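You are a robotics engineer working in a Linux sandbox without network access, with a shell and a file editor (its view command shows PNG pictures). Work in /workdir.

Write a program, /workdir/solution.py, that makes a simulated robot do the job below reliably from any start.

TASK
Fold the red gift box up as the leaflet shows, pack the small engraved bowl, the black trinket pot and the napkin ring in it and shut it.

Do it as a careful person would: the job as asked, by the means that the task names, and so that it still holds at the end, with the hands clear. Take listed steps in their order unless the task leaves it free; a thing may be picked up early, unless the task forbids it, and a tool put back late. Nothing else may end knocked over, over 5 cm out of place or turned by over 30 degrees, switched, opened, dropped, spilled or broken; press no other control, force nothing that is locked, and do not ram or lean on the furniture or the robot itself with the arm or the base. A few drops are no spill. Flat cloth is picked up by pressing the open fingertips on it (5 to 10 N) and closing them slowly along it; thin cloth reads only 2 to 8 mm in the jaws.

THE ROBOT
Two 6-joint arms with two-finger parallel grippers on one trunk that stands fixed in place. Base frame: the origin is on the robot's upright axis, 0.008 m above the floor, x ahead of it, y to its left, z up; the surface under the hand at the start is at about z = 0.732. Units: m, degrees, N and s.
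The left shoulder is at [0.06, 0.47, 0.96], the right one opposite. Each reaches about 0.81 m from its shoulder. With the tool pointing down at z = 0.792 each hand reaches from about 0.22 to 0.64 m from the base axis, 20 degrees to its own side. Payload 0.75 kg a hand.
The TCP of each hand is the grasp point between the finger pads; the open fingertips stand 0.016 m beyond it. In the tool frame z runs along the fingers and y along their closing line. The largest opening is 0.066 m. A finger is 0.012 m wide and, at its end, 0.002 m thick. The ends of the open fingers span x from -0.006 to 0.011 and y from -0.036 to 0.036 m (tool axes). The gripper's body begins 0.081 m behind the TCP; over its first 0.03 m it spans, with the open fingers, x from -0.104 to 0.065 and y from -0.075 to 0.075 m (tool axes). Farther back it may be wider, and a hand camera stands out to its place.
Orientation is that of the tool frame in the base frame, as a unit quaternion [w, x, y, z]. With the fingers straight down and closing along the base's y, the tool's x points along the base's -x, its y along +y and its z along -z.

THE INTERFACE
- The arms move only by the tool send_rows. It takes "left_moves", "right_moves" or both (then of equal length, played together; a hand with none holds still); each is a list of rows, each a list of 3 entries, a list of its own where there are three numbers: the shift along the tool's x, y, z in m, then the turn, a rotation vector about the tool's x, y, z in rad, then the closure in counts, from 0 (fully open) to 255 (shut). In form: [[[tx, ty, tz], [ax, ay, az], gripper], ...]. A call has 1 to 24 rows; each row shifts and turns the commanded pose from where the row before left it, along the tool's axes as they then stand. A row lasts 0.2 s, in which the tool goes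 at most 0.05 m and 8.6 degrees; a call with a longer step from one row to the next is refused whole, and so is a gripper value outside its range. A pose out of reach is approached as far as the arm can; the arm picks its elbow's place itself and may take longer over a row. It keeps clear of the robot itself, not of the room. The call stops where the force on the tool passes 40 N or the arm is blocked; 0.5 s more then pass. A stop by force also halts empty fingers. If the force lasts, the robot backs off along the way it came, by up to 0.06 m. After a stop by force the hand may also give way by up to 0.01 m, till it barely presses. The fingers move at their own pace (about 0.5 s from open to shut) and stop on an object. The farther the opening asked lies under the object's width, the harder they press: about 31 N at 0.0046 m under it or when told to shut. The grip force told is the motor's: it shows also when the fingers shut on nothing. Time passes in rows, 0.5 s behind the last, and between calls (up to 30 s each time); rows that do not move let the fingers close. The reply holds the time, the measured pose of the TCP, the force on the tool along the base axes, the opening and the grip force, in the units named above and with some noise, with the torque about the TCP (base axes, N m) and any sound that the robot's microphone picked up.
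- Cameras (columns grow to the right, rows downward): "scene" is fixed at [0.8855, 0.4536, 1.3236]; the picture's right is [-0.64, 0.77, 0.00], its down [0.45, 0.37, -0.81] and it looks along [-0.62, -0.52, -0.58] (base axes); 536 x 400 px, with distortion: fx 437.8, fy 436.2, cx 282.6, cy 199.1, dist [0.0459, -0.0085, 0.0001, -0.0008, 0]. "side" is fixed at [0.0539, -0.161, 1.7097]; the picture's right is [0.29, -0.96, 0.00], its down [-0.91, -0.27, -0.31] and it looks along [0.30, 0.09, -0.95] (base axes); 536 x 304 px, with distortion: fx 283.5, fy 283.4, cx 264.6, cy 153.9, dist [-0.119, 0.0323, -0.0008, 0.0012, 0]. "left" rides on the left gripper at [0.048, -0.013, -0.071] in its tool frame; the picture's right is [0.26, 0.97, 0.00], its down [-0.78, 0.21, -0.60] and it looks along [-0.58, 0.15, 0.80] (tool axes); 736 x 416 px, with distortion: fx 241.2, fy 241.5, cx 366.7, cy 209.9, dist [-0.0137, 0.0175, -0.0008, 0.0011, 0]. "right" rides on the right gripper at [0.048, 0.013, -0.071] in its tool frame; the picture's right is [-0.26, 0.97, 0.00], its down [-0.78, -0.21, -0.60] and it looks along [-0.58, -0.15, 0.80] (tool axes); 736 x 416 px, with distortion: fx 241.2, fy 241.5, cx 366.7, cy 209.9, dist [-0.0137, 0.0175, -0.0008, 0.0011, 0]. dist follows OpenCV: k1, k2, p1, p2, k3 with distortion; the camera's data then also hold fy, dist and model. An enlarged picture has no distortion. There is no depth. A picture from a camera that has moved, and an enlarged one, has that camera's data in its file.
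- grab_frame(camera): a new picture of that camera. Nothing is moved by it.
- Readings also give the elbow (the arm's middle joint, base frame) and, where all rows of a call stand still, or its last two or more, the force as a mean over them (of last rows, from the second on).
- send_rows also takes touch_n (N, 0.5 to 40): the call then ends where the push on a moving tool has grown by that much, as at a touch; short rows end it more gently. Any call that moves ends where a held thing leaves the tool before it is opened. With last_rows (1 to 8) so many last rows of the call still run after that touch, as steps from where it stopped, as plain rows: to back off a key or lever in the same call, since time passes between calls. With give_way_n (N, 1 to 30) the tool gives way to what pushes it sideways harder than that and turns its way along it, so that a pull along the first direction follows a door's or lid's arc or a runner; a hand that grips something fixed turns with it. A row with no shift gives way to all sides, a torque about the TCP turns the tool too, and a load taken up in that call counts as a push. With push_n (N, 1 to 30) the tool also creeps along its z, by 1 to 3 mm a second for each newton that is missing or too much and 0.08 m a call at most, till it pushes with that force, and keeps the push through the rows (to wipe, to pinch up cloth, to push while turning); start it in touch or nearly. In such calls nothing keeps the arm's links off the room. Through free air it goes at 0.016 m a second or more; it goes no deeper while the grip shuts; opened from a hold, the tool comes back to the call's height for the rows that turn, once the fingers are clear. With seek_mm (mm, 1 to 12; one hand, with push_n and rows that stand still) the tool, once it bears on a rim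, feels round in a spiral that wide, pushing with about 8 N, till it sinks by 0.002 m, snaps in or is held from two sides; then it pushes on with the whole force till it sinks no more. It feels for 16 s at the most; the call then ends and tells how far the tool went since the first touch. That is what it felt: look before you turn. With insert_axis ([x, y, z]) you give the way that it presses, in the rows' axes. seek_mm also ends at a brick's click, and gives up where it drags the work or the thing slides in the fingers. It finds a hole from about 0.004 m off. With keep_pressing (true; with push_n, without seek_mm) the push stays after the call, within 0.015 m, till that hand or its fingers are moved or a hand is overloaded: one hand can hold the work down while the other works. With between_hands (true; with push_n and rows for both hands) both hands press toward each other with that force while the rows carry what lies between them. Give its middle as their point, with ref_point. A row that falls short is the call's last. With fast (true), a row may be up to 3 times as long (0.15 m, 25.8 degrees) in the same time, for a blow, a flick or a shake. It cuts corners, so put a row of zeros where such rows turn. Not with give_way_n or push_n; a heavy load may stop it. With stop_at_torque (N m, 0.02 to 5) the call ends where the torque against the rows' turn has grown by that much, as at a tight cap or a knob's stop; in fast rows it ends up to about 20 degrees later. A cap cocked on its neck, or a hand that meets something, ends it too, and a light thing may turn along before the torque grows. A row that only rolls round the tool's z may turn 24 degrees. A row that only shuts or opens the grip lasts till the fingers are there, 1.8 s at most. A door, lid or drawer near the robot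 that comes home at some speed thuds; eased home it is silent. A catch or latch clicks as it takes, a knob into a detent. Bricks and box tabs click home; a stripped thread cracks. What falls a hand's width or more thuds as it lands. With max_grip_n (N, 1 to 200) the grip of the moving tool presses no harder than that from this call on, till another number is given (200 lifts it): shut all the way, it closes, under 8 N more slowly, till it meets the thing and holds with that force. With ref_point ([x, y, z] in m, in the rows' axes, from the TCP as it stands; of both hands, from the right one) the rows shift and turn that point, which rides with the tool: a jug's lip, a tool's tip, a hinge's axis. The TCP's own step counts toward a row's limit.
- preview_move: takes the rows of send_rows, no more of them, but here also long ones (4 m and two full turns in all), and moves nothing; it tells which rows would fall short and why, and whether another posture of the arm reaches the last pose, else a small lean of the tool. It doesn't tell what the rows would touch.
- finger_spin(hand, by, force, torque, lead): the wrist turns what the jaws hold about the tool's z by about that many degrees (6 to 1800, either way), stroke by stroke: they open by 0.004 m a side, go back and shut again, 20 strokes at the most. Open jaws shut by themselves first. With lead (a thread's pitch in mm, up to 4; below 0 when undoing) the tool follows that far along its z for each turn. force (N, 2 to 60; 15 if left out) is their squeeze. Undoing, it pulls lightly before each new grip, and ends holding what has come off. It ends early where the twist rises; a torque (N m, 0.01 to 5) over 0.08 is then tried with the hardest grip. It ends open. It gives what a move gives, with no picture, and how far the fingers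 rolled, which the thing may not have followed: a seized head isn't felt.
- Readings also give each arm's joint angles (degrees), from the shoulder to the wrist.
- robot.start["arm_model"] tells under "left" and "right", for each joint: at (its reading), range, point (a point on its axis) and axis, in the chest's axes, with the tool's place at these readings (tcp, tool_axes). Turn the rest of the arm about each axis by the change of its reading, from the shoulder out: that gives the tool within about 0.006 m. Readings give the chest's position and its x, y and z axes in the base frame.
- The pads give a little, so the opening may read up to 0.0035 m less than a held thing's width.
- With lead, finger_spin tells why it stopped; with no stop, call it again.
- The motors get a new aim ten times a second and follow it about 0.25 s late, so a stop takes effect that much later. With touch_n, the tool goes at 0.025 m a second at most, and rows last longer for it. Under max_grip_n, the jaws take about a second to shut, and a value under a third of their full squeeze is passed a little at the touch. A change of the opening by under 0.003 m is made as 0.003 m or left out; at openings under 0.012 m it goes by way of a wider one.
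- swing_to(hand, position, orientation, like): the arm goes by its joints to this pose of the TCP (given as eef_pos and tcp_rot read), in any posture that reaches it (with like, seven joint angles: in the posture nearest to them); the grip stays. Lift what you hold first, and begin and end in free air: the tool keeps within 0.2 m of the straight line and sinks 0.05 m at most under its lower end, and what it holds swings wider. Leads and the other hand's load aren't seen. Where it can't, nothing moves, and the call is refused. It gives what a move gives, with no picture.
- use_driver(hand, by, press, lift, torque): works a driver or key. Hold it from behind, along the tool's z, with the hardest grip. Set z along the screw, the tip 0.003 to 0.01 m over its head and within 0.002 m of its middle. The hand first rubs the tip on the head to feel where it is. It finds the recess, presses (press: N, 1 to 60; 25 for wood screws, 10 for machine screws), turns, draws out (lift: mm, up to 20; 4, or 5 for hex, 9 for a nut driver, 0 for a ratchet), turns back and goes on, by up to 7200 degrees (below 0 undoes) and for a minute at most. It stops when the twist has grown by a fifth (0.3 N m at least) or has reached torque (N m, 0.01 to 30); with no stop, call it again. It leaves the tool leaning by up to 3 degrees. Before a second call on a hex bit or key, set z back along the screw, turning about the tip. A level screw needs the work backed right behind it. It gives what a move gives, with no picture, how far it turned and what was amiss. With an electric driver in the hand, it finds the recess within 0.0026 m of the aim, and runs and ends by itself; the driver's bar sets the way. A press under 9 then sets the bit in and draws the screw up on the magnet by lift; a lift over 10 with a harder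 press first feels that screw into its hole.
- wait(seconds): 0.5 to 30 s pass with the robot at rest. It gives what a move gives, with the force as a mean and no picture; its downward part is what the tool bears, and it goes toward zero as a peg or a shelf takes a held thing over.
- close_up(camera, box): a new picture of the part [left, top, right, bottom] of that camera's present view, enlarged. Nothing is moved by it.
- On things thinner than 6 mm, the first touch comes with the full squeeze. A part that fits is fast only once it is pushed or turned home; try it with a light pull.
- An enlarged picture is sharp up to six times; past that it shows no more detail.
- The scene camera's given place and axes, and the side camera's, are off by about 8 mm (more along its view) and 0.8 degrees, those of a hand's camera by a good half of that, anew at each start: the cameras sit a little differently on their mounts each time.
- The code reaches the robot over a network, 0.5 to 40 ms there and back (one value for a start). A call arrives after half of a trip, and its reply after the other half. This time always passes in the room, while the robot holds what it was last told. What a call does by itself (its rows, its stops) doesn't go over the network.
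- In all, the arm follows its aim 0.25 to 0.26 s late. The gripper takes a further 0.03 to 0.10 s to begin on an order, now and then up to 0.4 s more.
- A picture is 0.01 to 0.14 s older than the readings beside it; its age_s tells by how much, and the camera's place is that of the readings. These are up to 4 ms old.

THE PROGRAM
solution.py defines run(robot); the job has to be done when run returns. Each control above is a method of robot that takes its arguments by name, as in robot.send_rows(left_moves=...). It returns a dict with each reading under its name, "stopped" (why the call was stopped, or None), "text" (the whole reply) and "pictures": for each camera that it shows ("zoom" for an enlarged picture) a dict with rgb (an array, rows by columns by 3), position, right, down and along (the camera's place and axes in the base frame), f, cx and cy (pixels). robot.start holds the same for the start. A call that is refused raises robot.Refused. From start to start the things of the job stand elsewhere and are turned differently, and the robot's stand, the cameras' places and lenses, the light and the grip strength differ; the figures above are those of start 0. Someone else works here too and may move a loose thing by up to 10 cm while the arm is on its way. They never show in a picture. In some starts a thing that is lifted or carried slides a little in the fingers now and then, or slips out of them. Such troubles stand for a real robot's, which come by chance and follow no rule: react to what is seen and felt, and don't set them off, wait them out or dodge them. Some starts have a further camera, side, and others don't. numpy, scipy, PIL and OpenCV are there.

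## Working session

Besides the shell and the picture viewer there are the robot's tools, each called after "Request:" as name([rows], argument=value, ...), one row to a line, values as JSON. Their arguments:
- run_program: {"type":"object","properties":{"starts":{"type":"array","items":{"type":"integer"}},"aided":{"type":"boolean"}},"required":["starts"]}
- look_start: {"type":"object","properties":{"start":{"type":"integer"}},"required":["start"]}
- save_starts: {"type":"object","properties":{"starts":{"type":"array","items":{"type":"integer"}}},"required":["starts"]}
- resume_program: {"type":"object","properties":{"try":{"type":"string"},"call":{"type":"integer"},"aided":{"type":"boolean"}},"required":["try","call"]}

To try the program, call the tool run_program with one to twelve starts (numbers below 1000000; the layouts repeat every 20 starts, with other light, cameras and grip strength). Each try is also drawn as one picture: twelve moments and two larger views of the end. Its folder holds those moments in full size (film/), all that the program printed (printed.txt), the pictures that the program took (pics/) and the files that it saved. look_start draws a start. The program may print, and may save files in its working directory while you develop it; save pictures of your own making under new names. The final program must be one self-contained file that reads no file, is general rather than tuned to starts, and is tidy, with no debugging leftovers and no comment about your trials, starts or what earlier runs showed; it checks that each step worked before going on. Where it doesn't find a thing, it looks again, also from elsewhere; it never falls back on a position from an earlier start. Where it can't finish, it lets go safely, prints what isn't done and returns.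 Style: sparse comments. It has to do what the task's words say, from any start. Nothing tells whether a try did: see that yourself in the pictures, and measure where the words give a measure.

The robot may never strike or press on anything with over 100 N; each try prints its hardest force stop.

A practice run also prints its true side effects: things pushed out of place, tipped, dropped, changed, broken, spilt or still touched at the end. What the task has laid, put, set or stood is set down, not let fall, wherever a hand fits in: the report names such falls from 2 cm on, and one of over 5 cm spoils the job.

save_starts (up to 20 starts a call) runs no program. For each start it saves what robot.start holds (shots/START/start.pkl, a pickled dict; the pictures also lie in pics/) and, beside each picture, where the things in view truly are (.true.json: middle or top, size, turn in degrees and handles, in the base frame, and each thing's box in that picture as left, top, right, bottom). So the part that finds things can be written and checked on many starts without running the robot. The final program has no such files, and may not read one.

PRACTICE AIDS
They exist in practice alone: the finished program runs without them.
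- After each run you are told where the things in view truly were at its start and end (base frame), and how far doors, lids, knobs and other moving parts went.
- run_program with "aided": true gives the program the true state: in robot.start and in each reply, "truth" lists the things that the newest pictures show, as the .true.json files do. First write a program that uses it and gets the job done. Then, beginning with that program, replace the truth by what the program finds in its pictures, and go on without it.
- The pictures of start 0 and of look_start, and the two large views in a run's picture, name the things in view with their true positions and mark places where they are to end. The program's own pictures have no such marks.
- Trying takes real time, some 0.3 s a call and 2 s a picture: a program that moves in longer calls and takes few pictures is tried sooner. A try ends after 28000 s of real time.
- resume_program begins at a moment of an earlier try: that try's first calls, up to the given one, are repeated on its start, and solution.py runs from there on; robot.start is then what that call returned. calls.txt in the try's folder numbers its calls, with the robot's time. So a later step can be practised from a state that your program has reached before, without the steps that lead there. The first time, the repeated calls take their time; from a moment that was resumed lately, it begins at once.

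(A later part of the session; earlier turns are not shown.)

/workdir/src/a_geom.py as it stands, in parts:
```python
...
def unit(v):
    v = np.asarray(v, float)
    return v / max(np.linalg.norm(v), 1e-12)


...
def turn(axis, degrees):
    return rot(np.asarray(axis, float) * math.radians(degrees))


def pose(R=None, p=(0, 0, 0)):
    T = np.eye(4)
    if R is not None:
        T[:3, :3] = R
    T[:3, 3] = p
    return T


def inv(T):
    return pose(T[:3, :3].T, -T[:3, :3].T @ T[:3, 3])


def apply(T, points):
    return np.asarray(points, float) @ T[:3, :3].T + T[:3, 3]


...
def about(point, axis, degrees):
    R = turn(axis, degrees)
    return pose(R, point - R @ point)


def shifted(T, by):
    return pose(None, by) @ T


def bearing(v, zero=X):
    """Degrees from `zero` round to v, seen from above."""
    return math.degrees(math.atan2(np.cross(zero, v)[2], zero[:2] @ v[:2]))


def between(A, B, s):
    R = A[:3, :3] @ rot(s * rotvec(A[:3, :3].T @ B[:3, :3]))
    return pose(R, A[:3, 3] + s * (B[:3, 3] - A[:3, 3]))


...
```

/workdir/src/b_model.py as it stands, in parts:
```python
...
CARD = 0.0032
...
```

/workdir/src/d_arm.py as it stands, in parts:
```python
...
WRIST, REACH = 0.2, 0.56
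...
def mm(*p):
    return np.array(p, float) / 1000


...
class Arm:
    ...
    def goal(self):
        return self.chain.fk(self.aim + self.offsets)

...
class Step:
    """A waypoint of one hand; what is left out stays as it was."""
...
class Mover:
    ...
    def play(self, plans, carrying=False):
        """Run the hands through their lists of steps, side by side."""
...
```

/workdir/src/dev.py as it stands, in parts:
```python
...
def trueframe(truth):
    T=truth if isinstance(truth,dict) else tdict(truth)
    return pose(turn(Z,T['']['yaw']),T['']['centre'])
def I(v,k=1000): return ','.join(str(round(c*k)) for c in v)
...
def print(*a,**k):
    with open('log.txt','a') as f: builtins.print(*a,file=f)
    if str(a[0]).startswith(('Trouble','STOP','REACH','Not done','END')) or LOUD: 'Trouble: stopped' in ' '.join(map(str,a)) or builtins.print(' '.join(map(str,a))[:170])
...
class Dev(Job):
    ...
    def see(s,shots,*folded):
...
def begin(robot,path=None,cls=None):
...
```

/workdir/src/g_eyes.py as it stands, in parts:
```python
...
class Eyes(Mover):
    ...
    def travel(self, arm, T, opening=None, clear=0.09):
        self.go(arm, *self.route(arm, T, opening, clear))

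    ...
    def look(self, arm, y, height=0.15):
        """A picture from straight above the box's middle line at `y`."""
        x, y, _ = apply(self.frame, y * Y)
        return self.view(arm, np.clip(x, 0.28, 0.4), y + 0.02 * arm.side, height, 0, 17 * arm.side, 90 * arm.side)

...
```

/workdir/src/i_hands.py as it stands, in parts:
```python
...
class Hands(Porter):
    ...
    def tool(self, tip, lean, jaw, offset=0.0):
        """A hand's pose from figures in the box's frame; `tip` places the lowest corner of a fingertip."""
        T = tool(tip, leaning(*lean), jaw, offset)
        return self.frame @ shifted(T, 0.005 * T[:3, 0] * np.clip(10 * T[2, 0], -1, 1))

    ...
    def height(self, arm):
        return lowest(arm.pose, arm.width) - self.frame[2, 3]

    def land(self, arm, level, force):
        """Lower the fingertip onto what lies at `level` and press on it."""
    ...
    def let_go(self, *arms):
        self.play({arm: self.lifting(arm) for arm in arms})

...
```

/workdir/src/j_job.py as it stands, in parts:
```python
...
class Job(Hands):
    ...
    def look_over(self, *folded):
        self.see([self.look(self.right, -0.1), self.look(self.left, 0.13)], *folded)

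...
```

Request:
run_program(starts=[508], aided=true)

```text
start 508: the program ran to its end; ended at 321 s after 186 calls; force stops 0; side effects: none; picture: runs/108_start508/film.png
truly, at the start (base frame, m): red gift box middle [0.409, 0.106, 0.747], turned 15.0 degrees; small engraved bowl middle [0.288, -0.184, 0.757], turned -111.0 degrees; red gift box inside top [0.409, 0.108, 0.748], turned 15.0 degrees; black trinket pot middle [0.497, -0.21, 0.756], turned 119.0 degrees; napkin ring middle [0.376, -0.235, 0.758], turned -27.0 degrees; red gift box left side middle [0.29, 0.075, 0.747], turned to 0.0 degrees (shut 90.0, open 0.0); red gift box left back ear middle [0.262, 0.184, 0.747], turned to 0.0 degrees (shut 90.0, open 0.0); red gift box back wall middle [0.381, 0.216, 0.747], turned to -0.0 degrees (shut 90.0, open 0.0); red gift box left front ear middle [0.319, -0.034, 0.747], turned to -0.0 degrees (shut 90.0, open 0.0); red gift box front wall middle [0.438, -0.003, 0.747], turned to -0.0 degrees (shut 90.0, open 0.0); red gift box inner wall middle [0.453, -0.061, 0.747], turned to -0.0 degrees (shut 90.0, open 0.0); red gift box wall top middle [0.445, -0.032, 0.747], turned to -0.0 degrees (shut 90.0, open 0.0); red gift box right side middle [0.529, 0.137, 0.747], turned to 0.0 degrees (shut 90.0, open 0.0); red gift box right back ear middle [0.5, 0.246, 0.747], turned to 0.0 degrees (shut 90.0, open 0.0); red gift box right front ear middle [0.557, 0.028, 0.747], turned to -0.0 degrees (shut 90.0, open 0.0); red gift box left lid wing middle [0.244, 0.295, 0.747], turned to 0.0 degrees (shut 90.0, open 0.0)
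truly, at the end (base frame, m): red gift box middle [0.344, 0.056, 0.747], turned 3.0 degrees; small engraved bowl middle [0.319, -0.45, 0.757], turned -112.0 degrees; red gift box inside top [0.344, 0.058, 0.748], turned 3.0 degrees; black trinket pot middle [0.495, -0.373, 0.756], turned 119.0 degrees; napkin ring middle [0.375, -0.374, 0.758], turned -27.0 degrees; red gift box front wall middle [0.35, -0.057, 0.747], turned to 0.0 degrees (shut 90.0, open 0.0); red gift box wall top middle [0.351, -0.087, 0.747], turned to 0.1 degrees (shut 90.0, open 0.0); red gift box inner wall middle [0.353, -0.116, 0.747], turned to -0.0 degrees (shut 90.0, open 0.0); red gift box left front ear middle [0.227, -0.062, 0.747], turned to 0.0 degrees (shut 90.0, open 0.0); red gift box left side middle [0.221, 0.05, 0.747], turned to 0.0 degrees (shut 90.0, open 0.0); red gift box right front ear middle [0.472, -0.05, 0.747], turned to 0.0 degrees (shut 90.0, open 0.0); red gift box lid flap middle [0.328, 0.381, 0.747], turned to 0.1 degrees (shut 90.0, open 0.0); red gift box right side middle [0.467, 0.063, 0.747], turned to 0.0 degrees (shut 90.0, open 0.0); red gift box lid middle [0.333, 0.277, 0.747], turned to 0.0 degrees (shut 90.0, open 0.0); red gift box left lid wing middle [0.22, 0.275, 0.747], turned to 0.1 degrees (shut 90.0, open 0.0); red gift box back wall middle [0.338, 0.17, 0.747], turned to -0.0 degrees (shut 90.0, open 0.0)
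truly, parts that move: red gift box left side turns from 90 (shut) to 0 (open) degrees: 0 at the start, 0 to 0 on the way, 0 at the end; red gift box left back ear turns from 90 (shut) to 0 (open) degrees: 0 at the start, 0 to 0 on the way, 0 at the end; red gift box back wall turns from 90 (shut) to 0 (open) degrees: -0 at the start, -0 to -0 on the way, -0 at the end; red gift box left front ear turns from 90 (shut) to 0 (open) degrees: -0 at the start, -0 to -0 on the way, 0 at the end; red gift box front wall turns from 90 (shut) to 0 (open) degrees: -0 at the start, -0 to -0 on the way, 0 at the end; red gift box inner wall turns from 90 (shut) to 0 (open) degrees: -0 at the start, -0 to -0 on the way, -0 at the end; red gift box wall top turns from 90 (shut) to 0 (open) degrees: -0 at the start, -0 to 0.2 on the way, 0.1 at the end; red gift box right side turns from 90 (shut) to 0 (open) degrees: 0 at the start, 0 to 0 on the way, 0 at the end
Trouble: the box isn't where it was
END
```

```bash
cd /workdir && sed -n '/== 2/,$p' runs/108_start508/log.txt | cut -c1-220; for f in runs/10[2-5]_start*/log.txt; do echo -n "$(dirname $f | cut -c6-) "; sed -n '/== 2/,/== 3/p' $f | grep -o "box=[^ ]*" | sed 's/box=//; s/,7[0-9][0-9]//' | paste -sd' '; done
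```

```text
== 2 laying the box straight
95 see 0.97 412,109,748y15  | bowl=319,-450,757 box=409,106,747y15 pot=495,-373,756 ring=375,-374,758
shove 412,109,748y15 -> 345,60,748y0
97 landed 0,0,-12 lean 0,0,-57 l[-35,261,1] e[0,1,0] F[0,-1,-21][0,0,20] w0 | 
99 landed 0,0,-12 lean 3,5,-57 r[-38,-115,1] e[-3,0,-1] F[1,1,-16][5,6,20] w0 | 
101 pre let go l[-44,236,1] e[1,6,0] F[-3,-8,-3][-2,15,25] w0 r[-146,-138,1] e[-5,-5,-1] F[-1,1,-10][8,7,6] w0 | box=377,71,747y8
106 see 0.15 345,60,748y0  | 
Trouble: the box isn't where it was
121 see 0.97 380,73,748y8  | 
125 see 0.97 379,73,748y8  | 
shove 379,73,748y8 -> 345,60,748y0
127 landed 0,0,-12 lean 0,0,-57 l[-35,263,1] e[0,3,0] F[0,-1,-20][4,-1,20] w0 | 
129 landed 0,0,-12 lean 0,0,-57 r[-37,-115,1] e[-2,0,0] F[0,0,-14][4,4,19] w0 | 
131 pre let go l[-36,258,1] e[0,4,0] F[-2,-6,0][-4,10,17] w0 r[-89,-122,1] e[-3,-4,0] F[-3,0,-3][10,6,6] w0 | box=370,65,747y6
136 see 0.97 372,67,748y6  | 
shove 372,67,748y6 -> 345,60,748y0
138 landed 0,0,-12 lean 0,0,-57 l[-36,264,2] e[-1,3,0] F[1,-2,-23][4,-2,15] w0 | 
140 landed 0,0,-12 lean 0,0,-57 r[-36,-115,1] e[-1,0,0] F[1,1,-20][2,2,20] w0 | 
142 pre let go l[-36,261,1] e[-1,4,-1] F[-2,-6,1][-8,10,20] w0 r[-78,-119,1] e[-3,-4,0] F[-3,1,-5][10,7,6] w0 | box=364,61,747y5
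147 see 0.97 367,64,748y5  | 
shove 367,64,748y5 -> 335,57,748y0
149 landed 0,0,-12 lean 0,0,-57 l[1,262,1] e[1,2,0] F[0,-1,-19][3,-2,24] w0 | 
151 landed 0,0,-12 lean 0,0,-57 r[-2,-115,1] e[-2,0,0] F[-1,-1,-9][4,5,18] w0 | 
153 pre let go l[-13,259,1] e[-3,4,0] F[-1,-5,-18][7,1,5] w0 r[-48,-122,1] e[-6,-3,0] F[-1,1,-6][9,7,6] w0 | box=344,56,747y3
158 see 0.97 347,59,748y3  | 
END 
102_start200 295,2y-30 335,52y-6 340,59y-2
102_start207 428,134y0 366,76y1 344,60y0
102_start217 443,56y3 352,58y1
102_start218 325,139y7 331,70y1
103_start400 295,2y-30 343,56y-4
103_start402 280,73y25 340,52y7
103_start404 415,158y16 359,68y5 347,58y2
103_start406 381,123y-1 349,69y0
103_start407 428,134y0 358,69y1 344,59y1
103_start409 425,116y-10 361,60y-3 350,52y-2
103_start412 377,-9y2 352,50y1
103_start413 368,84y-2 342,62y0
104_start409 
105_start400 295,2y-30 343,56y-4
105_start401 401,247y-5 378,119y2 351,70y1
105_start403 365,44y23 365,51y6 360,55y4 340,60y2
105_start405 385,131y20 360,64y5 350,52y1
105_start408 409,106y15 364,64y5 358,61y3 335,56y1
105_start411 422,3y-14 359,47y-4 340,55y-2
105_start414 437,97y-1 361,63y-1 344,57y0
105_start427 428,134y0 358,67y1 344,59y1
```

```bash
cd /workdir && ls runs/108_start508/*.pkl | head -4; cat > src/x.py <<'E'
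from dev import *  # BUILD-DROP
class D(Dev):
    def shove(self, target, force=12, speed=.006, side=.35, tilt=0):
        def ease(spot):
            return 0.2 * abs(spot[1]) - abs(min(apply(T, spot)[0] for T in (self.frame, target)) - 0.32)
        plans = {}
        for arm, ys in ((self.left, (260, 210, 165, 110)), (self.right, (-115, -50))):
            spot = max((mm(x, y, 2) for x in (-70, -35, 0, 35, 75) for y in ys), key=ease)
            tips = [apply(between(self.frame, target, s), spot) for s in np.linspace(0, 1, 5)]
            home = np.cross(Z, unit((arm.shoulder - tips[2]) * [1, 1, 0]))
            for lean in range(tilt, 31, 3):
                poses = [tool(tip + 0.012 * Z, turn(home, lean) @ -Z, -arm.side * X) for tip in tips]
                if max(map(arm.stretch, poses)) < REACH:
                    break
            self.travel(arm, poses[0], 0.0)
            self.land(arm, CARD / 2, force)
            down = arm.goal[:3, 3] - poses[0][:3, 3]
            plans[arm] = [Step(shifted(T, down), force=arm.press + side * force * unit(b - a), speed=speed)
                          for T, a, b in zip(poses[1:], tips, tips[1:])] + [Step()]
        self.play(plans)
        info=' '.join(f"{a.hand[0]}F[{I(a.felt,1)}][{I(a.force,1)}] h{self.height(a)*1000:.1f}" for a in plans)
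        self.let_go(*plans)
        return info
def run(robot):
    s=begin(robot,'108_start508/02',D)
    s.look_over()
    for k in [dict(),dict(force=18),dict(force=7),dict(speed=.002),dict(speed=.015),dict(tilt=18)]:
        for d in (-.025,.025):
            a=trueframe(s.truth); f0=s.frame
            info=s.shove(shifted(s.frame,d*X),**k)
            shots=[s.look(s.right,-.1),s.look(s.left,.13)]
            b=trueframe(s.truth); s.frame=b@inv(a)@f0; s.see(shots)
            print('RES',k,d,'left end',I((apply(b,.26*Y)-apply(a,.26*Y))[:2]),'right end',I((apply(b,-.115*Y)-apply(a,-.115*Y))[:2]),info)
E
./bb
```

```text
runs/108_start508/00_0.pkl
runs/108_start508/01_28.pkl
runs/108_start508/02_90.pkl
runs/108_start508/see095.pkl
```

Request:
resume_program(try="108_start508", call=90, aided=true)

```text
start 508: the program crashed; ended at 348 s after 109 calls; force stops 0; side effects: bx box is still touched; bx box lid is still touched; picture: runs/109_start508/film.png
truly, at the start (base frame, m): red gift box middle [0.409, 0.106, 0.747], turned 15.0 degrees; small engraved bowl middle [0.288, -0.184, 0.757], turned -111.0 degrees; red gift box inside top [0.409, 0.108, 0.748], turned 15.0 degrees; black trinket pot middle [0.497, -0.21, 0.756], turned 119.0 degrees; napkin ring middle [0.376, -0.235, 0.758], turned -27.0 degrees; red gift box left side middle [0.29, 0.075, 0.747], turned to 0.0 degrees (shut 90.0, open 0.0); red gift box left back ear middle [0.262, 0.184, 0.747], turned to 0.0 degrees (shut 90.0, open 0.0); red gift box back wall middle [0.381, 0.216, 0.747], turned to -0.0 degrees (shut 90.0, open 0.0); red gift box left front ear middle [0.319, -0.034, 0.747], turned to -0.0 degrees (shut 90.0, open 0.0); red gift box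 front wall middle [0.438, -0.003, 0.747], turned to -0.0 degrees (shut 90.0, open 0.0); red gift box inner wall middle [0.453, -0.061, 0.747], turned to -0.0 degrees (shut 90.0, open 0.0); red gift box wall top middle [0.445, -0.032, 0.747], turned to -0.0 degrees (shut 90.0, open 0.0); red gift box right side middle [0.529, 0.137, 0.747], turned to 0.0 degrees (shut 90.0, open 0.0); red gift box right back ear middle [0.5, 0.246, 0.747], turned to 0.0 degrees (shut 90.0, open 0.0); red gift box right front ear middle [0.557, 0.028, 0.747], turned to -0.0 degrees (shut 90.0, open 0.0); red gift box left lid wing middle [0.244, 0.295, 0.747], turned to 0.0 degrees (shut 90.0, open 0.0)
truly, at the end (base frame, m): red gift box middle [0.405, 0.103, 0.747], turned 13.0 degrees; small engraved bowl middle [0.319, -0.45, 0.757], turned -112.0 degrees; red gift box inside top [0.404, 0.105, 0.748], turned 13.0 degrees; black trinket pot middle [0.495, -0.373, 0.756], turned 119.0 degrees; napkin ring middle [0.375, -0.374, 0.758], turned -27.0 degrees; red gift box lid middle [0.353, 0.318, 0.747], turned to -0.0 degrees (shut 90.0, open 0.0); red gift box lid flap middle [0.329, 0.419, 0.747], turned to 0.1 degrees (shut 90.0, open 0.0); red gift box left front ear middle [0.311, -0.035, 0.747], turned to 0.0 degrees (shut 90.0, open 0.0); red gift box left side middle [0.285, 0.075, 0.747], turned to 0.0 degrees (shut 90.0, open 0.0); red gift box front wall middle [0.431, -0.007, 0.747], turned to 0.0 degrees (shut 90.0, open 0.0); red gift box wall top middle [0.438, -0.036, 0.747], turned to -0.0 degrees (shut 90.0, open 0.0); red gift box left lid wing middle [0.243, 0.296, 0.747], turned to 0.1 degrees (shut 90.0, open 0.0); red gift box right lid wing middle [0.462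, 0.348, 0.747], turned to 0.1 degrees (shut 90.0, open 0.0); red gift box inner wall middle [0.445, -0.065, 0.747], turned to -0.0 degrees (shut 90.0, open 0.0); red gift box back wall middle [0.378, 0.213, 0.747], turned to -0.0 degrees (shut 90.0, open 0.0); red gift box left back ear middle [0.259, 0.184, 0.747], turned to 0.0 degrees (shut 90.0, open 0.0)
truly, parts that move: red gift box left side turns from 90 (shut) to 0 (open) degrees: 0 at the start, 0 to 0 on the way, 0 at the end; red gift box left back ear turns from 90 (shut) to 0 (open) degrees: 0 at the start, 0 to 0 on the way, 0 at the end; red gift box back wall turns from 90 (shut) to 0 (open) degrees: -0 at the start, -0 to -0 on the way, -0 at the end; red gift box left front ear turns from 90 (shut) to 0 (open) degrees: -0 at the start, -0 to -0 on the way, 0 at the end; red gift box front wall turns from 90 (shut) to 0 (open) degrees: -0 at the start, -0 to -0 on the way, 0 at the end; red gift box inner wall turns from 90 (shut) to 0 (open) degrees: -0 at the start, -0 to -0 on the way, -0 at the end; red gift box wall top turns from 90 (shut) to 0 (open) degrees: -0 at the start, -0 to -0 on the way, -0 at the end; red gift box right side turns from 90 (shut) to 0 (open) degrees: 0 at the start, 0 to 0 on the way, 0 at the end
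Traceback (most recent call last):
  File "solution.py", line 1838, in run
    info=s.shove(shifted(s.frame,d*X),**k)
  File "solution.py", line 1828, in shove
    self.play(plans)
    ~~~~~~~~~^^^^^^^
  File "solution.py", line 449, in play
    track = list(self.commands(plans))
  File "solution.py", line 475, in commands
    row[arm] = arm.lead_to(between(a, b, s), arm.press), arm.opening
               ~~~~~~~~~~~^^^^^^^^^^^^^^^^^^^^^^^^^^^^^
  File "solution.py", line 392, in lead_to
    raise Failed(f"the {self.hand} arm can't reach {np.round(T[:3, 3], 3)}")
<run_path>.Failed: the left arm can't reach [0.3 0.4 0.8]
```

```bash
cd /workdir && grep "RES\|STOP\|high" runs/109_start508/log.txt | cut -c1-200
```

```text
RES {} -0.025 left end -18,2 right end -18,2 lF[-3,-2,-10][10,-2,8] h1.6 rF[-3,0,0][9,9,6] h1.4
RES {} 0.025 left end 22,-1 right end 16,-3 lF[3,0,-3][-14,5,22] h1.5 rF[3,-2,-7][-13,-12,19] h1.0
RES {'force': 18} -0.025 left end -31,0 right end -18,3 lF[-1,-1,-24][12,-2,10] h1.6 rF[-3,0,-5][11,7,12] h1.1
high 130 shove left -19,5,28
RES {'force': 18} 0.025 left end 27,0 right end 14,-3 lF[3,-1,-5][-19,5,28] h1.3 rF[8,2,-22][-16,-13,22] h1.0
RES {'force': 7} -0.025 left end -20,0 right end -14,2 lF[-1,-2,-12][8,0,4] h1.5 rF[-1,2,-5][8,10,3] h1.2
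RES {'force': 7} 0.025 left end 22,0 right end 16,-2 lF[2,0,0][-12,3,17] h1.6 rF[1,-3,3][-9,-9,10] h1.2
RES {'speed': 0.002} -0.025 left end -21,-1 right end -15,1 lF[0,-1,-19][8,0,6] h1.7 rF[-3,0,-2][7,4,5] h1.5
RES {'speed': 0.002} 0.025 left end 21,-1 right end 15,-3 lF[3,0,-2][-16,5,22] h1.4 rF[4,-1,-9][-13,-11,18] h0.9
RES {'speed': 0.015} -0.025 left end -18,1 right end -18,1 lF[-1,-1,-15][9,-2,6] h1.8 rF[-1,2,-9][8,9,6] h1.4
RES {'speed': 0.015} 0.025 left end 20,-1 right end 14,-2 lF[2,-1,0][-15,3,20] h1.5 rF[5,0,-11][-13,-9,17] h1.1
```

```bash
cd /workdir && cat > src/x.py <<'E'
from dev import *  # BUILD-DROP
class D(Dev):
    def shove(self, target, lo=12, hi=12, speed=.006, side=.35, spin=0):
        def ease(spot):
            return 0.2 * abs(spot[1]) - abs(min(apply(T, spot)[0] for T in (self.frame, target)) - 0.32)
        plans = {}
        spots={arm:max((mm(x, y, 2) for x in (-70, -35, 0, 35, 75) for y in ys), key=ease) for arm, ys in ((self.left, (260, 210, 165, 110)), (self.right, (-115, -50)))}
        ways={arm:np.linalg.norm(apply(target,p)-apply(self.frame,p)) for arm,p in spots.items()}
        for arm, spot in spots.items():
            force=lo+(hi-lo)*ways[arm]/max(ways.values())
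            tips = [apply(between(self.frame, target, s), spot) for s in np.linspace(0, 1, 5)]
            home = np.cross(Z, unit((arm.shoulder - tips[2]) * [1, 1, 0]))
            for lean in range(0, 31, 3):
                poses = [tool(tip + 0.012 * Z, turn(home, lean) @ -Z, turn(Z,spin*s*bearing(target[:3,0],self.frame[:3,0]))@(-arm.side * X)) for tip,s in zip(tips,np.linspace(0,1,5))]
                if max(map(arm.stretch, poses)) < REACH:
                    break
            self.travel(arm, poses[0], 0.0)
            self.land(arm, CARD / 2, force)
            down = arm.goal[:3, 3] - poses[0][:3, 3]
            plans[arm] = [Step(shifted(T, down), force=arm.press + side * force * unit(b - a), speed=speed)
                          for T, a, b in zip(poses[1:], tips, tips[1:])] + [Step()]
        self.play(plans)
        info=' '.join(f"{a.hand[0]}F[{I(a.force,1)}]e[{I((a.pose-a.goal)[:2,3])}]" for a in plans)
        self.let_go(*plans)
        return info
def run(robot):
    s=begin(robot,'108_start508/02',D)
    s.look_over()
    for k in [dict(),dict(lo=5,hi=16),dict(lo=5,hi=16,side=.55),dict(lo=5,hi=12,side=.55),dict(spin=1),dict(lo=2,hi=18,side=.5)]:
        for d in (-8,8):
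            a=trueframe(s.truth); f0=s.frame
            t=about(apply(s.frame,mm(-35,260,0)),Z,d)@s.frame
            info=s.shove(t,**k)
            shots=[s.look(s.right,-.1),s.look(s.left,.13)]
            b=trueframe(s.truth); s.frame=b@inv(a)@f0; s.see(shots)
            print('RES',k,d,'left end',I((apply(b,.26*Y)-apply(a,.26*Y))[:2]),'right end',I((apply(b,-.115*Y)-apply(a,-.115*Y))[:2]),'of',I((apply(t,-.115*Y)-apply(f0,-.115*Y))[:2]),info)
E
./bb
```

```text
(no output)
```

Request:
resume_program(try="108_start508", call=90, aided=true)

```text
start 508: the program ran to its end; ended at 380 s after 125 calls; force stops 0; side effects: none; picture: runs/110_start508/film.png
truly, at the start (base frame, m): red gift box middle [0.409, 0.106, 0.747], turned 15.0 degrees; small engraved bowl middle [0.288, -0.184, 0.757], turned -111.0 degrees; red gift box inside top [0.409, 0.108, 0.748], turned 15.0 degrees; black trinket pot middle [0.497, -0.21, 0.756], turned 119.0 degrees; napkin ring middle [0.376, -0.235, 0.758], turned -27.0 degrees; red gift box left side middle [0.29, 0.075, 0.747], turned to 0.0 degrees (shut 90.0, open 0.0); red gift box left back ear middle [0.262, 0.184, 0.747], turned to 0.0 degrees (shut 90.0, open 0.0); red gift box back wall middle [0.381, 0.216, 0.747], turned to -0.0 degrees (shut 90.0, open 0.0); red gift box left front ear middle [0.319, -0.034, 0.747], turned to -0.0 degrees (shut 90.0, open 0.0); red gift box front wall middle [0.438, -0.003, 0.747], turned to -0.0 degrees (shut 90.0, open 0.0); red gift box inner wall middle [0.453, -0.061, 0.747], turned to -0.0 degrees (shut 90.0, open 0.0); red gift box wall top middle [0.445, -0.032, 0.747], turned to -0.0 degrees (shut 90.0, open 0.0); red gift box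 right side middle [0.529, 0.137, 0.747], turned to 0.0 degrees (shut 90.0, open 0.0); red gift box right back ear middle [0.5, 0.246, 0.747], turned to 0.0 degrees (shut 90.0, open 0.0); red gift box right front ear middle [0.557, 0.028, 0.747], turned to -0.0 degrees (shut 90.0, open 0.0); red gift box left lid wing middle [0.244, 0.295, 0.747], turned to 0.0 degrees (shut 90.0, open 0.0)
truly, at the end (base frame, m): red gift box middle [0.407, 0.105, 0.747], turned 13.0 degrees; small engraved bowl middle [0.319, -0.45, 0.757], turned -112.0 degrees; red gift box inside top [0.406, 0.107, 0.748], turned 13.0 degrees; black trinket pot middle [0.495, -0.373, 0.756], turned 119.0 degrees; napkin ring middle [0.375, -0.374, 0.758], turned -27.0 degrees; red gift box back wall middle [0.382, 0.216, 0.747], turned to -0.0 degrees (shut 90.0, open 0.0); red gift box front wall middle [0.432, -0.005, 0.747], turned to 0.0 degrees (shut 90.0, open 0.0); red gift box wall top middle [0.438, -0.034, 0.747], turned to 0.2 degrees (shut 90.0, open 0.0); red gift box lid middle [0.358, 0.321, 0.747], turned to 0.0 degrees (shut 90.0, open 0.0); red gift box inner wall middle [0.445, -0.063, 0.747], turned to -0.0 degrees (shut 90.0, open 0.0); red gift box left front ear middle [0.312, -0.032, 0.747], turned to 0.0 degrees (shut 90.0, open 0.0); red gift box left lid wing middle [0.247, 0.299, 0.747], turned to 0.1 degrees (shut 90.0, open 0.0); red gift box left back ear middle [0.262, 0.188, 0.747], turned to 0.0 degrees (shut 90.0, open 0.0); red gift box right lid wing middle [0.467, 0.349, 0.747], turned to 0.0 degrees (shut 90.0, open 0.0); red gift box right back ear middle [0.502, 0.242, 0.747], turned to 0.0 degrees (shut 90.0, open 0.0); red gift box left side middle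 [0.287, 0.078, 0.747], turned to 0.0 degrees (shut 90.0, open 0.0)
truly, parts that move: red gift box left side turns from 90 (shut) to 0 (open) degrees: 0 at the start, 0 to 0 on the way, 0 at the end; red gift box left back ear turns from 90 (shut) to 0 (open) degrees: 0 at the start, 0 to 0 on the way, 0 at the end; red gift box back wall turns from 90 (shut) to 0 (open) degrees: -0 at the start, -0 to -0 on the way, -0 at the end; red gift box left front ear turns from 90 (shut) to 0 (open) degrees: -0 at the start, -0 to -0 on the way, 0 at the end; red gift box front wall turns from 90 (shut) to 0 (open) degrees: -0 at the start, -0 to -0 on the way, 0 at the end; red gift box inner wall turns from 90 (shut) to 0 (open) degrees: -0 at the start, -0 to -0 on the way, -0 at the end; red gift box wall top turns from 90 (shut) to 0 (open) degrees: -0 at the start, -0 to 0.2 on the way, 0.2 at the end; red gift box right side turns from 90 (shut) to 0 (open) degrees: 0 at the start, 0 to 0 on the way, 0 at the end
```

```bash
cd /workdir && grep "RES\|STOP\|high" runs/110_start508/log.txt | cut -c1-200
```

```text
RES {} -8 left end 0,0 right end -6,-2 of -50,-15 lF[-7,9,21]e[-1,1] rF[10,8,6]e[-4,-3]
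RES {} 8 left end 1,0 right end 1,0 of 48,21 lF[-6,9,22]e[-1,2] rF[-13,-9,17]e[-10,2]
RES {'lo': 5, 'hi': 16} -8 left end -1,-1 right end -7,-2 of -51,-14 lF[-5,4,16]e[-1,2] rF[11,7,9]e[-4,-5]
RES {'lo': 5, 'hi': 16} 8 left end 1,0 right end 1,0 of 49,20 lF[-4,5,13]e[-1,2] rF[-15,-10,20]e[-10,2]
RES {'lo': 5, 'hi': 16, 'side': 0.55} -8 left end 0,-1 right end -6,-2 of -51,-13 lF[-7,7,20]e[0,2] rF[10,8,10]e[-9,-3]
RES {'lo': 5, 'hi': 16, 'side': 0.55} 8 left end 1,1 right end 1,1 of 49,19 lF[-4,7,20]e[1,2] rF[-13,-8,19]e[-2,-1]
RES {'lo': 5, 'hi': 12, 'side': 0.55} -8 left end -1,-1 right end -7,-2 of -51,-13 lF[-7,7,19]e[-1,3] rF[9,8,6]e[-8,-2]
RES {'lo': 5, 'hi': 12, 'side': 0.55} 8 left end -2,0 right end 4,1 of 49,19 lF[-4,7,13]e[1,3] rF[-12,-9,14]e[-3,-1]
RES {'spin': 1} -8 left end 1,0 right end -5,-1 of -51,-12 lF[-9,8,21]e[0,3] rF[10,9,5]e[-4,-3]
RES {'spin': 1} 8 left end -2,2 right end 11,5 of 49,19 lF[-5,8,22]e[0,4] rF[-14,-10,17]e[-7,3]
RES {'lo': 2, 'hi': 18, 'side': 0.5} -8 left end 3,-1 right end -10,-4 of -51,-13 lF[-3,4,16]e[1,3] rF[12,8,11]e[-9,-3]
RES {'lo': 2, 'hi': 18, 'side': 0.5} 8 left end 4,2 right end 17,5 of 49,19 lF[-8,4,10]e[1,2] rF[-15,-8,20]e[-4,0]
```

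```bash
cd /workdir && cat > src/x.py <<'E'
from dev import *  # BUILD-DROP
class D(Dev):
    def shove(self, target, mode, force=12, speed=.006, side=.45, spin=0):
        def ease(spot):
            return 0.2 * abs(spot[1]) - abs(min(apply(T, spot)[0] for T in (self.frame, target)) - 0.32)
        plans = {}
        yaw=bearing(target[:3,0],self.frame[:3,0])
        spots={arm:max((mm(x, y, 2) for x in (-70, -35, 0, 35, 75) for y in ys), key=ease) for arm, ys in ((self.left, (260, 210, 165, 110)), (self.right, (-115, -50)))}
        if mode=='A': half=about(apply(self.frame,sum(spots.values())/2),Z,yaw)@self.frame
        else: half=between(self.frame,target,.5)@pose(None,-Y*min(.04,mode*abs(yaw)))
        way=[between(self.frame,half,s) for s in (0,.5)]+[between(half,target,s) for s in (0,.5,1)]
        for arm, spot in spots.items():
            tips = [apply(T, spot) for T in way]
            home = np.cross(Z, unit((arm.shoulder - tips[2]) * [1, 1, 0]))
            for lean in range(0, 31, 3):
                poses = [tool(tip + 0.012 * Z, turn(home, lean) @ -Z, turn(Z,spin*(bearing(T[:3,0],self.frame[:3,0])-yaw/2))@(-arm.side * X)) for tip,T in zip(tips,way)]
                if max(map(arm.stretch, poses)) < REACH:
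                    break
            self.travel(arm, poses[0], 0.0)
            self.land(arm, CARD / 2, force)
            down = arm.goal[:3, 3] - poses[0][:3, 3]
            plans[arm] = [st for T, a, b in zip(poses[1:], tips, tips[1:]) for st in (Step(force=arm.press + side * force * unit(b - a)),Step(shifted(T, down), speed=speed))] + [Step()]
        self.play(plans)
        info=' '.join(f"{a.hand[0]}F[{I(a.force,1)}]e[{I((a.pose-a.goal)[:2,3])}]" for a in plans)
        self.let_go(*plans)
        return info
def run(robot):
    s=begin(robot,'108_start508/02',D)
    s.look_over()
    for k in [dict(mode='A'),dict(mode='A',spin=1),dict(mode=.004),dict(mode=.004,spin=1),dict(mode=.002,spin=1)]:
        for d in (-8,8,-4,4):
            a=trueframe(s.truth); f0=s.frame
            t=about(apply(s.frame,mm(-35,260,0)),Z,d)@s.frame
            info=s.shove(t,**k)
            shots=[s.look(s.right,-.1),s.look(s.left,.13)]
            b=trueframe(s.truth); s.frame=b@inv(a)@f0; s.see(shots)
            print('RES',*k.values(),d,'left end',I((apply(b,.26*Y)-apply(a,.26*Y))[:2]),'right end',I((apply(b,-.115*Y)-apply(a,-.115*Y))[:2]),'of',I((apply(t,-.115*Y)-apply(f0,-.115*Y))[:2]),info)
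E
./bb
```

```text
(no output)
```

Request:
resume_program(try="108_start508", call=90, aided=true)

```text
start 508: the program ran to its end; ended at 546 s after 205 calls; force stops 0; side effects: none; picture: runs/111_start508/film.png
truly, at the start (base frame, m): red gift box middle [0.409, 0.106, 0.747], turned 15.0 degrees; small engraved bowl middle [0.288, -0.184, 0.757], turned -111.0 degrees; red gift box inside top [0.409, 0.108, 0.748], turned 15.0 degrees; black trinket pot middle [0.497, -0.21, 0.756], turned 119.0 degrees; napkin ring middle [0.376, -0.235, 0.758], turned -27.0 degrees; red gift box left side middle [0.29, 0.075, 0.747], turned to 0.0 degrees (shut 90.0, open 0.0); red gift box left back ear middle [0.262, 0.184, 0.747], turned to 0.0 degrees (shut 90.0, open 0.0); red gift box back wall middle [0.381, 0.216, 0.747], turned to -0.0 degrees (shut 90.0, open 0.0); red gift box left front ear middle [0.319, -0.034, 0.747], turned to -0.0 degrees (shut 90.0, open 0.0); red gift box front wall middle [0.438, -0.003, 0.747], turned to -0.0 degrees (shut 90.0, open 0.0); red gift box inner wall middle [0.453, -0.061, 0.747], turned to -0.0 degrees (shut 90.0, open 0.0); red gift box wall top middle [0.445, -0.032, 0.747], turned to -0.0 degrees (shut 90.0, open 0.0); red gift box right side middle [0.529, 0.137, 0.747], turned to 0.0 degrees (shut 90.0, open 0.0); red gift box right back ear middle [0.5, 0.246, 0.747], turned to 0.0 degrees (shut 90.0, open 0.0); red gift box right front ear middle [0.557, 0.028, 0.747], turned to -0.0 degrees (shut 90.0, open 0.0); red gift box left lid wing middle [0.244, 0.295, 0.747], turned to 0.0 degrees (shut 90.0, open 0.0)
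truly, at the end (base frame, m): red gift box middle [0.407, 0.141, 0.747], turned 19.0 degrees; small engraved bowl middle [0.319, -0.45, 0.757], turned -112.0 degrees; red gift box inside top [0.407, 0.142, 0.748], turned 19.0 degrees; black trinket pot middle [0.495, -0.373, 0.756], turned 119.0 degrees; napkin ring middle [0.375, -0.374, 0.758], turned -27.0 degrees; red gift box back wall middle [0.371, 0.248, 0.747], turned to 0.0 degrees (shut 90.0, open 0.0); red gift box front wall middle [0.444, 0.034, 0.747], turned to 0.0 degrees (shut 90.0, open 0.0); red gift box wall top middle [0.454, 0.005, 0.747], turned to 0.2 degrees (shut 90.0, open 0.0); red gift box left front ear middle [0.327, -0.005, 0.747], turned to 0.0 degrees (shut 90.0, open 0.0); red gift box lid middle [0.336, 0.35, 0.747], turned to -0.0 degrees (shut 90.0, open 0.0); red gift box inner wall middle [0.463, -0.022, 0.747], turned to -0.0 degrees (shut 90.0, open 0.0); red gift box right back ear middle [0.488, 0.287, 0.747], turned to 0.0 degrees (shut 90.0, open 0.0); red gift box right lid wing middle [0.442, 0.39, 0.747], turned to 0.1 degrees (shut 90.0, open 0.0); red gift box left back ear middle [0.255, 0.208, 0.747], turned to 0.0 degrees (shut 90.0, open 0.0); red gift box left lid wing middle [0.228, 0.317, 0.747], turned to 0.1 degrees (shut 90.0, open 0.0); red gift box left side middle [0.291, 0.101, 0.747], turned to 0.0 degrees (shut 90.0, open 0.0)
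truly, parts that move: red gift box left side turns from 90 (shut) to 0 (open) degrees: 0 at the start, 0 to 0 on the way, 0 at the end; red gift box left back ear turns from 90 (shut) to 0 (open) degrees: 0 at the start, 0 to 0 on the way, 0 at the end; red gift box back wall turns from 90 (shut) to 0 (open) degrees: -0 at the start, -0 to -0 on the way, 0 at the end; red gift box left front ear turns from 90 (shut) to 0 (open) degrees: -0 at the start, -0 to -0 on the way, 0 at the end; red gift box front wall turns from 90 (shut) to 0 (open) degrees: -0 at the start, -0 to -0 on the way, 0 at the end; red gift box inner wall turns from 90 (shut) to 0 (open) degrees: -0 at the start, -0 to -0 on the way, -0 at the end; red gift box wall top turns from 90 (shut) to 0 (open) degrees: -0 at the start, -0 to 0.2 on the way, 0.2 at the end; red gift box right side turns from 90 (shut) to 0 (open) degrees: 0 at the start, 0 to 0 on the way, 0 at the end
```

```bash
cd /workdir && grep "RES\|STOP\|high" runs/111_start508/log.txt | cut -c1-200
```

```text
RES A -8 left end 2,-2 right end -37,-11 of -50,-15 lF[9,-2,7]e[-6,3] rF[9,8,6]e[-7,-2]
RES A 8 left end 4,5 right end 49,15 of 50,17 lF[-10,1,11]e[1,1] rF[-11,-8,16]e[-2,1]
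RES A -4 left end -1,0 right end -14,-3 of -25,-9 lF[9,-1,6]e[-8,4] rF[10,9,7]e[-4,-4]
RES A 4 left end 5,1 right end 11,3 of 24,10 lF[-14,3,20]e[0,2] rF[-13,-10,16]e[-4,0]
RES A 1 -8 left end -9,-4 right end -41,-11 of -50,-15 lF[10,-2,6]e[-8,4] rF[8,10,5]e[-7,-2]
RES A 1 8 left end 11,7 right end 37,13 of 49,18 lF[-10,2,12]e[2,0] rF[-12,-9,15]e[-2,1]
RES A 1 -4 left end -7,-3 right end -26,-7 of -25,-8 lF[9,-2,6]e[-7,4] rF[8,10,6]e[-7,-2]
RES A 1 4 left end -2,4 right end 24,10 of 25,8 lF[-10,2,12]e[1,2] rF[-12,-10,15]e[-2,0]
RES 0.004 -8 left end -4,-1 right end -36,-8 of -50,-15 lF[4,-6,7]e[-7,5] rF[4,-10,15]e[2,-4]
RES 0.004 8 left end -4,7 right end 35,16 of 50,17 lF[5,-6,6]e[-7,5] rF[-10,-16,17]e[0,1]
RES 0.004 -4 left end -4,-1 right end -10,-3 of -25,-9 lF[5,-8,8]e[-7,6] rF[1,-14,15]e[2,-4]
RES 0.004 4 left end 2,4 right end 15,8 of 24,10 lF[4,-7,5]e[-7,7] rF[-8,-15,17]e[-2,-1]
RES 0.004 1 -8 left end -2,0 right end -34,-9 of -50,-17 lF[5,-3,4]e[-8,7] rF[4,-13,16]e[4,-5]
RES 0.004 1 8 left end -2,5 right end 36,15 of 49,20 lF[4,-5,5]e[-7,5] rF[-7,-16,18]e[-1,-1]
RES 0.004 1 -4 left end 0,0 right end -13,-4 of -25,-9 lF[5,-7,4]e[-8,5] rF[1,-16,18]e[2,-4]
RES 0.004 1 4 left end -3,2 right end 16,8 of 24,11 lF[6,-5,5]e[-7,5] rF[-7,-16,16]e[-2,-2]
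RES 0.002 1 -8 left end -1,-4 right end -33,-13 of -49,-18 lF[5,-6,3]e[-7,5] rF[8,5,5]e[-7,-1]
RES 0.002 1 8 left end 3,7 right end 28,14 of 48,21 lF[5,-7,5]e[-7,4] rF[-9,-12,15]e[-5,1]
RES 0.002 1 -4 left end -7,-3 right end -13,-5 of -24,-10 lF[5,-5,2]e[-7,6] rF[3,0,4]e[-9,-1]
RES 0.002 1 4 left end -1,5 right end 12,9 of 24,11 lF[6,-5,2]e[-9,6] rF[-11,-14,17]e[-5,3]
```

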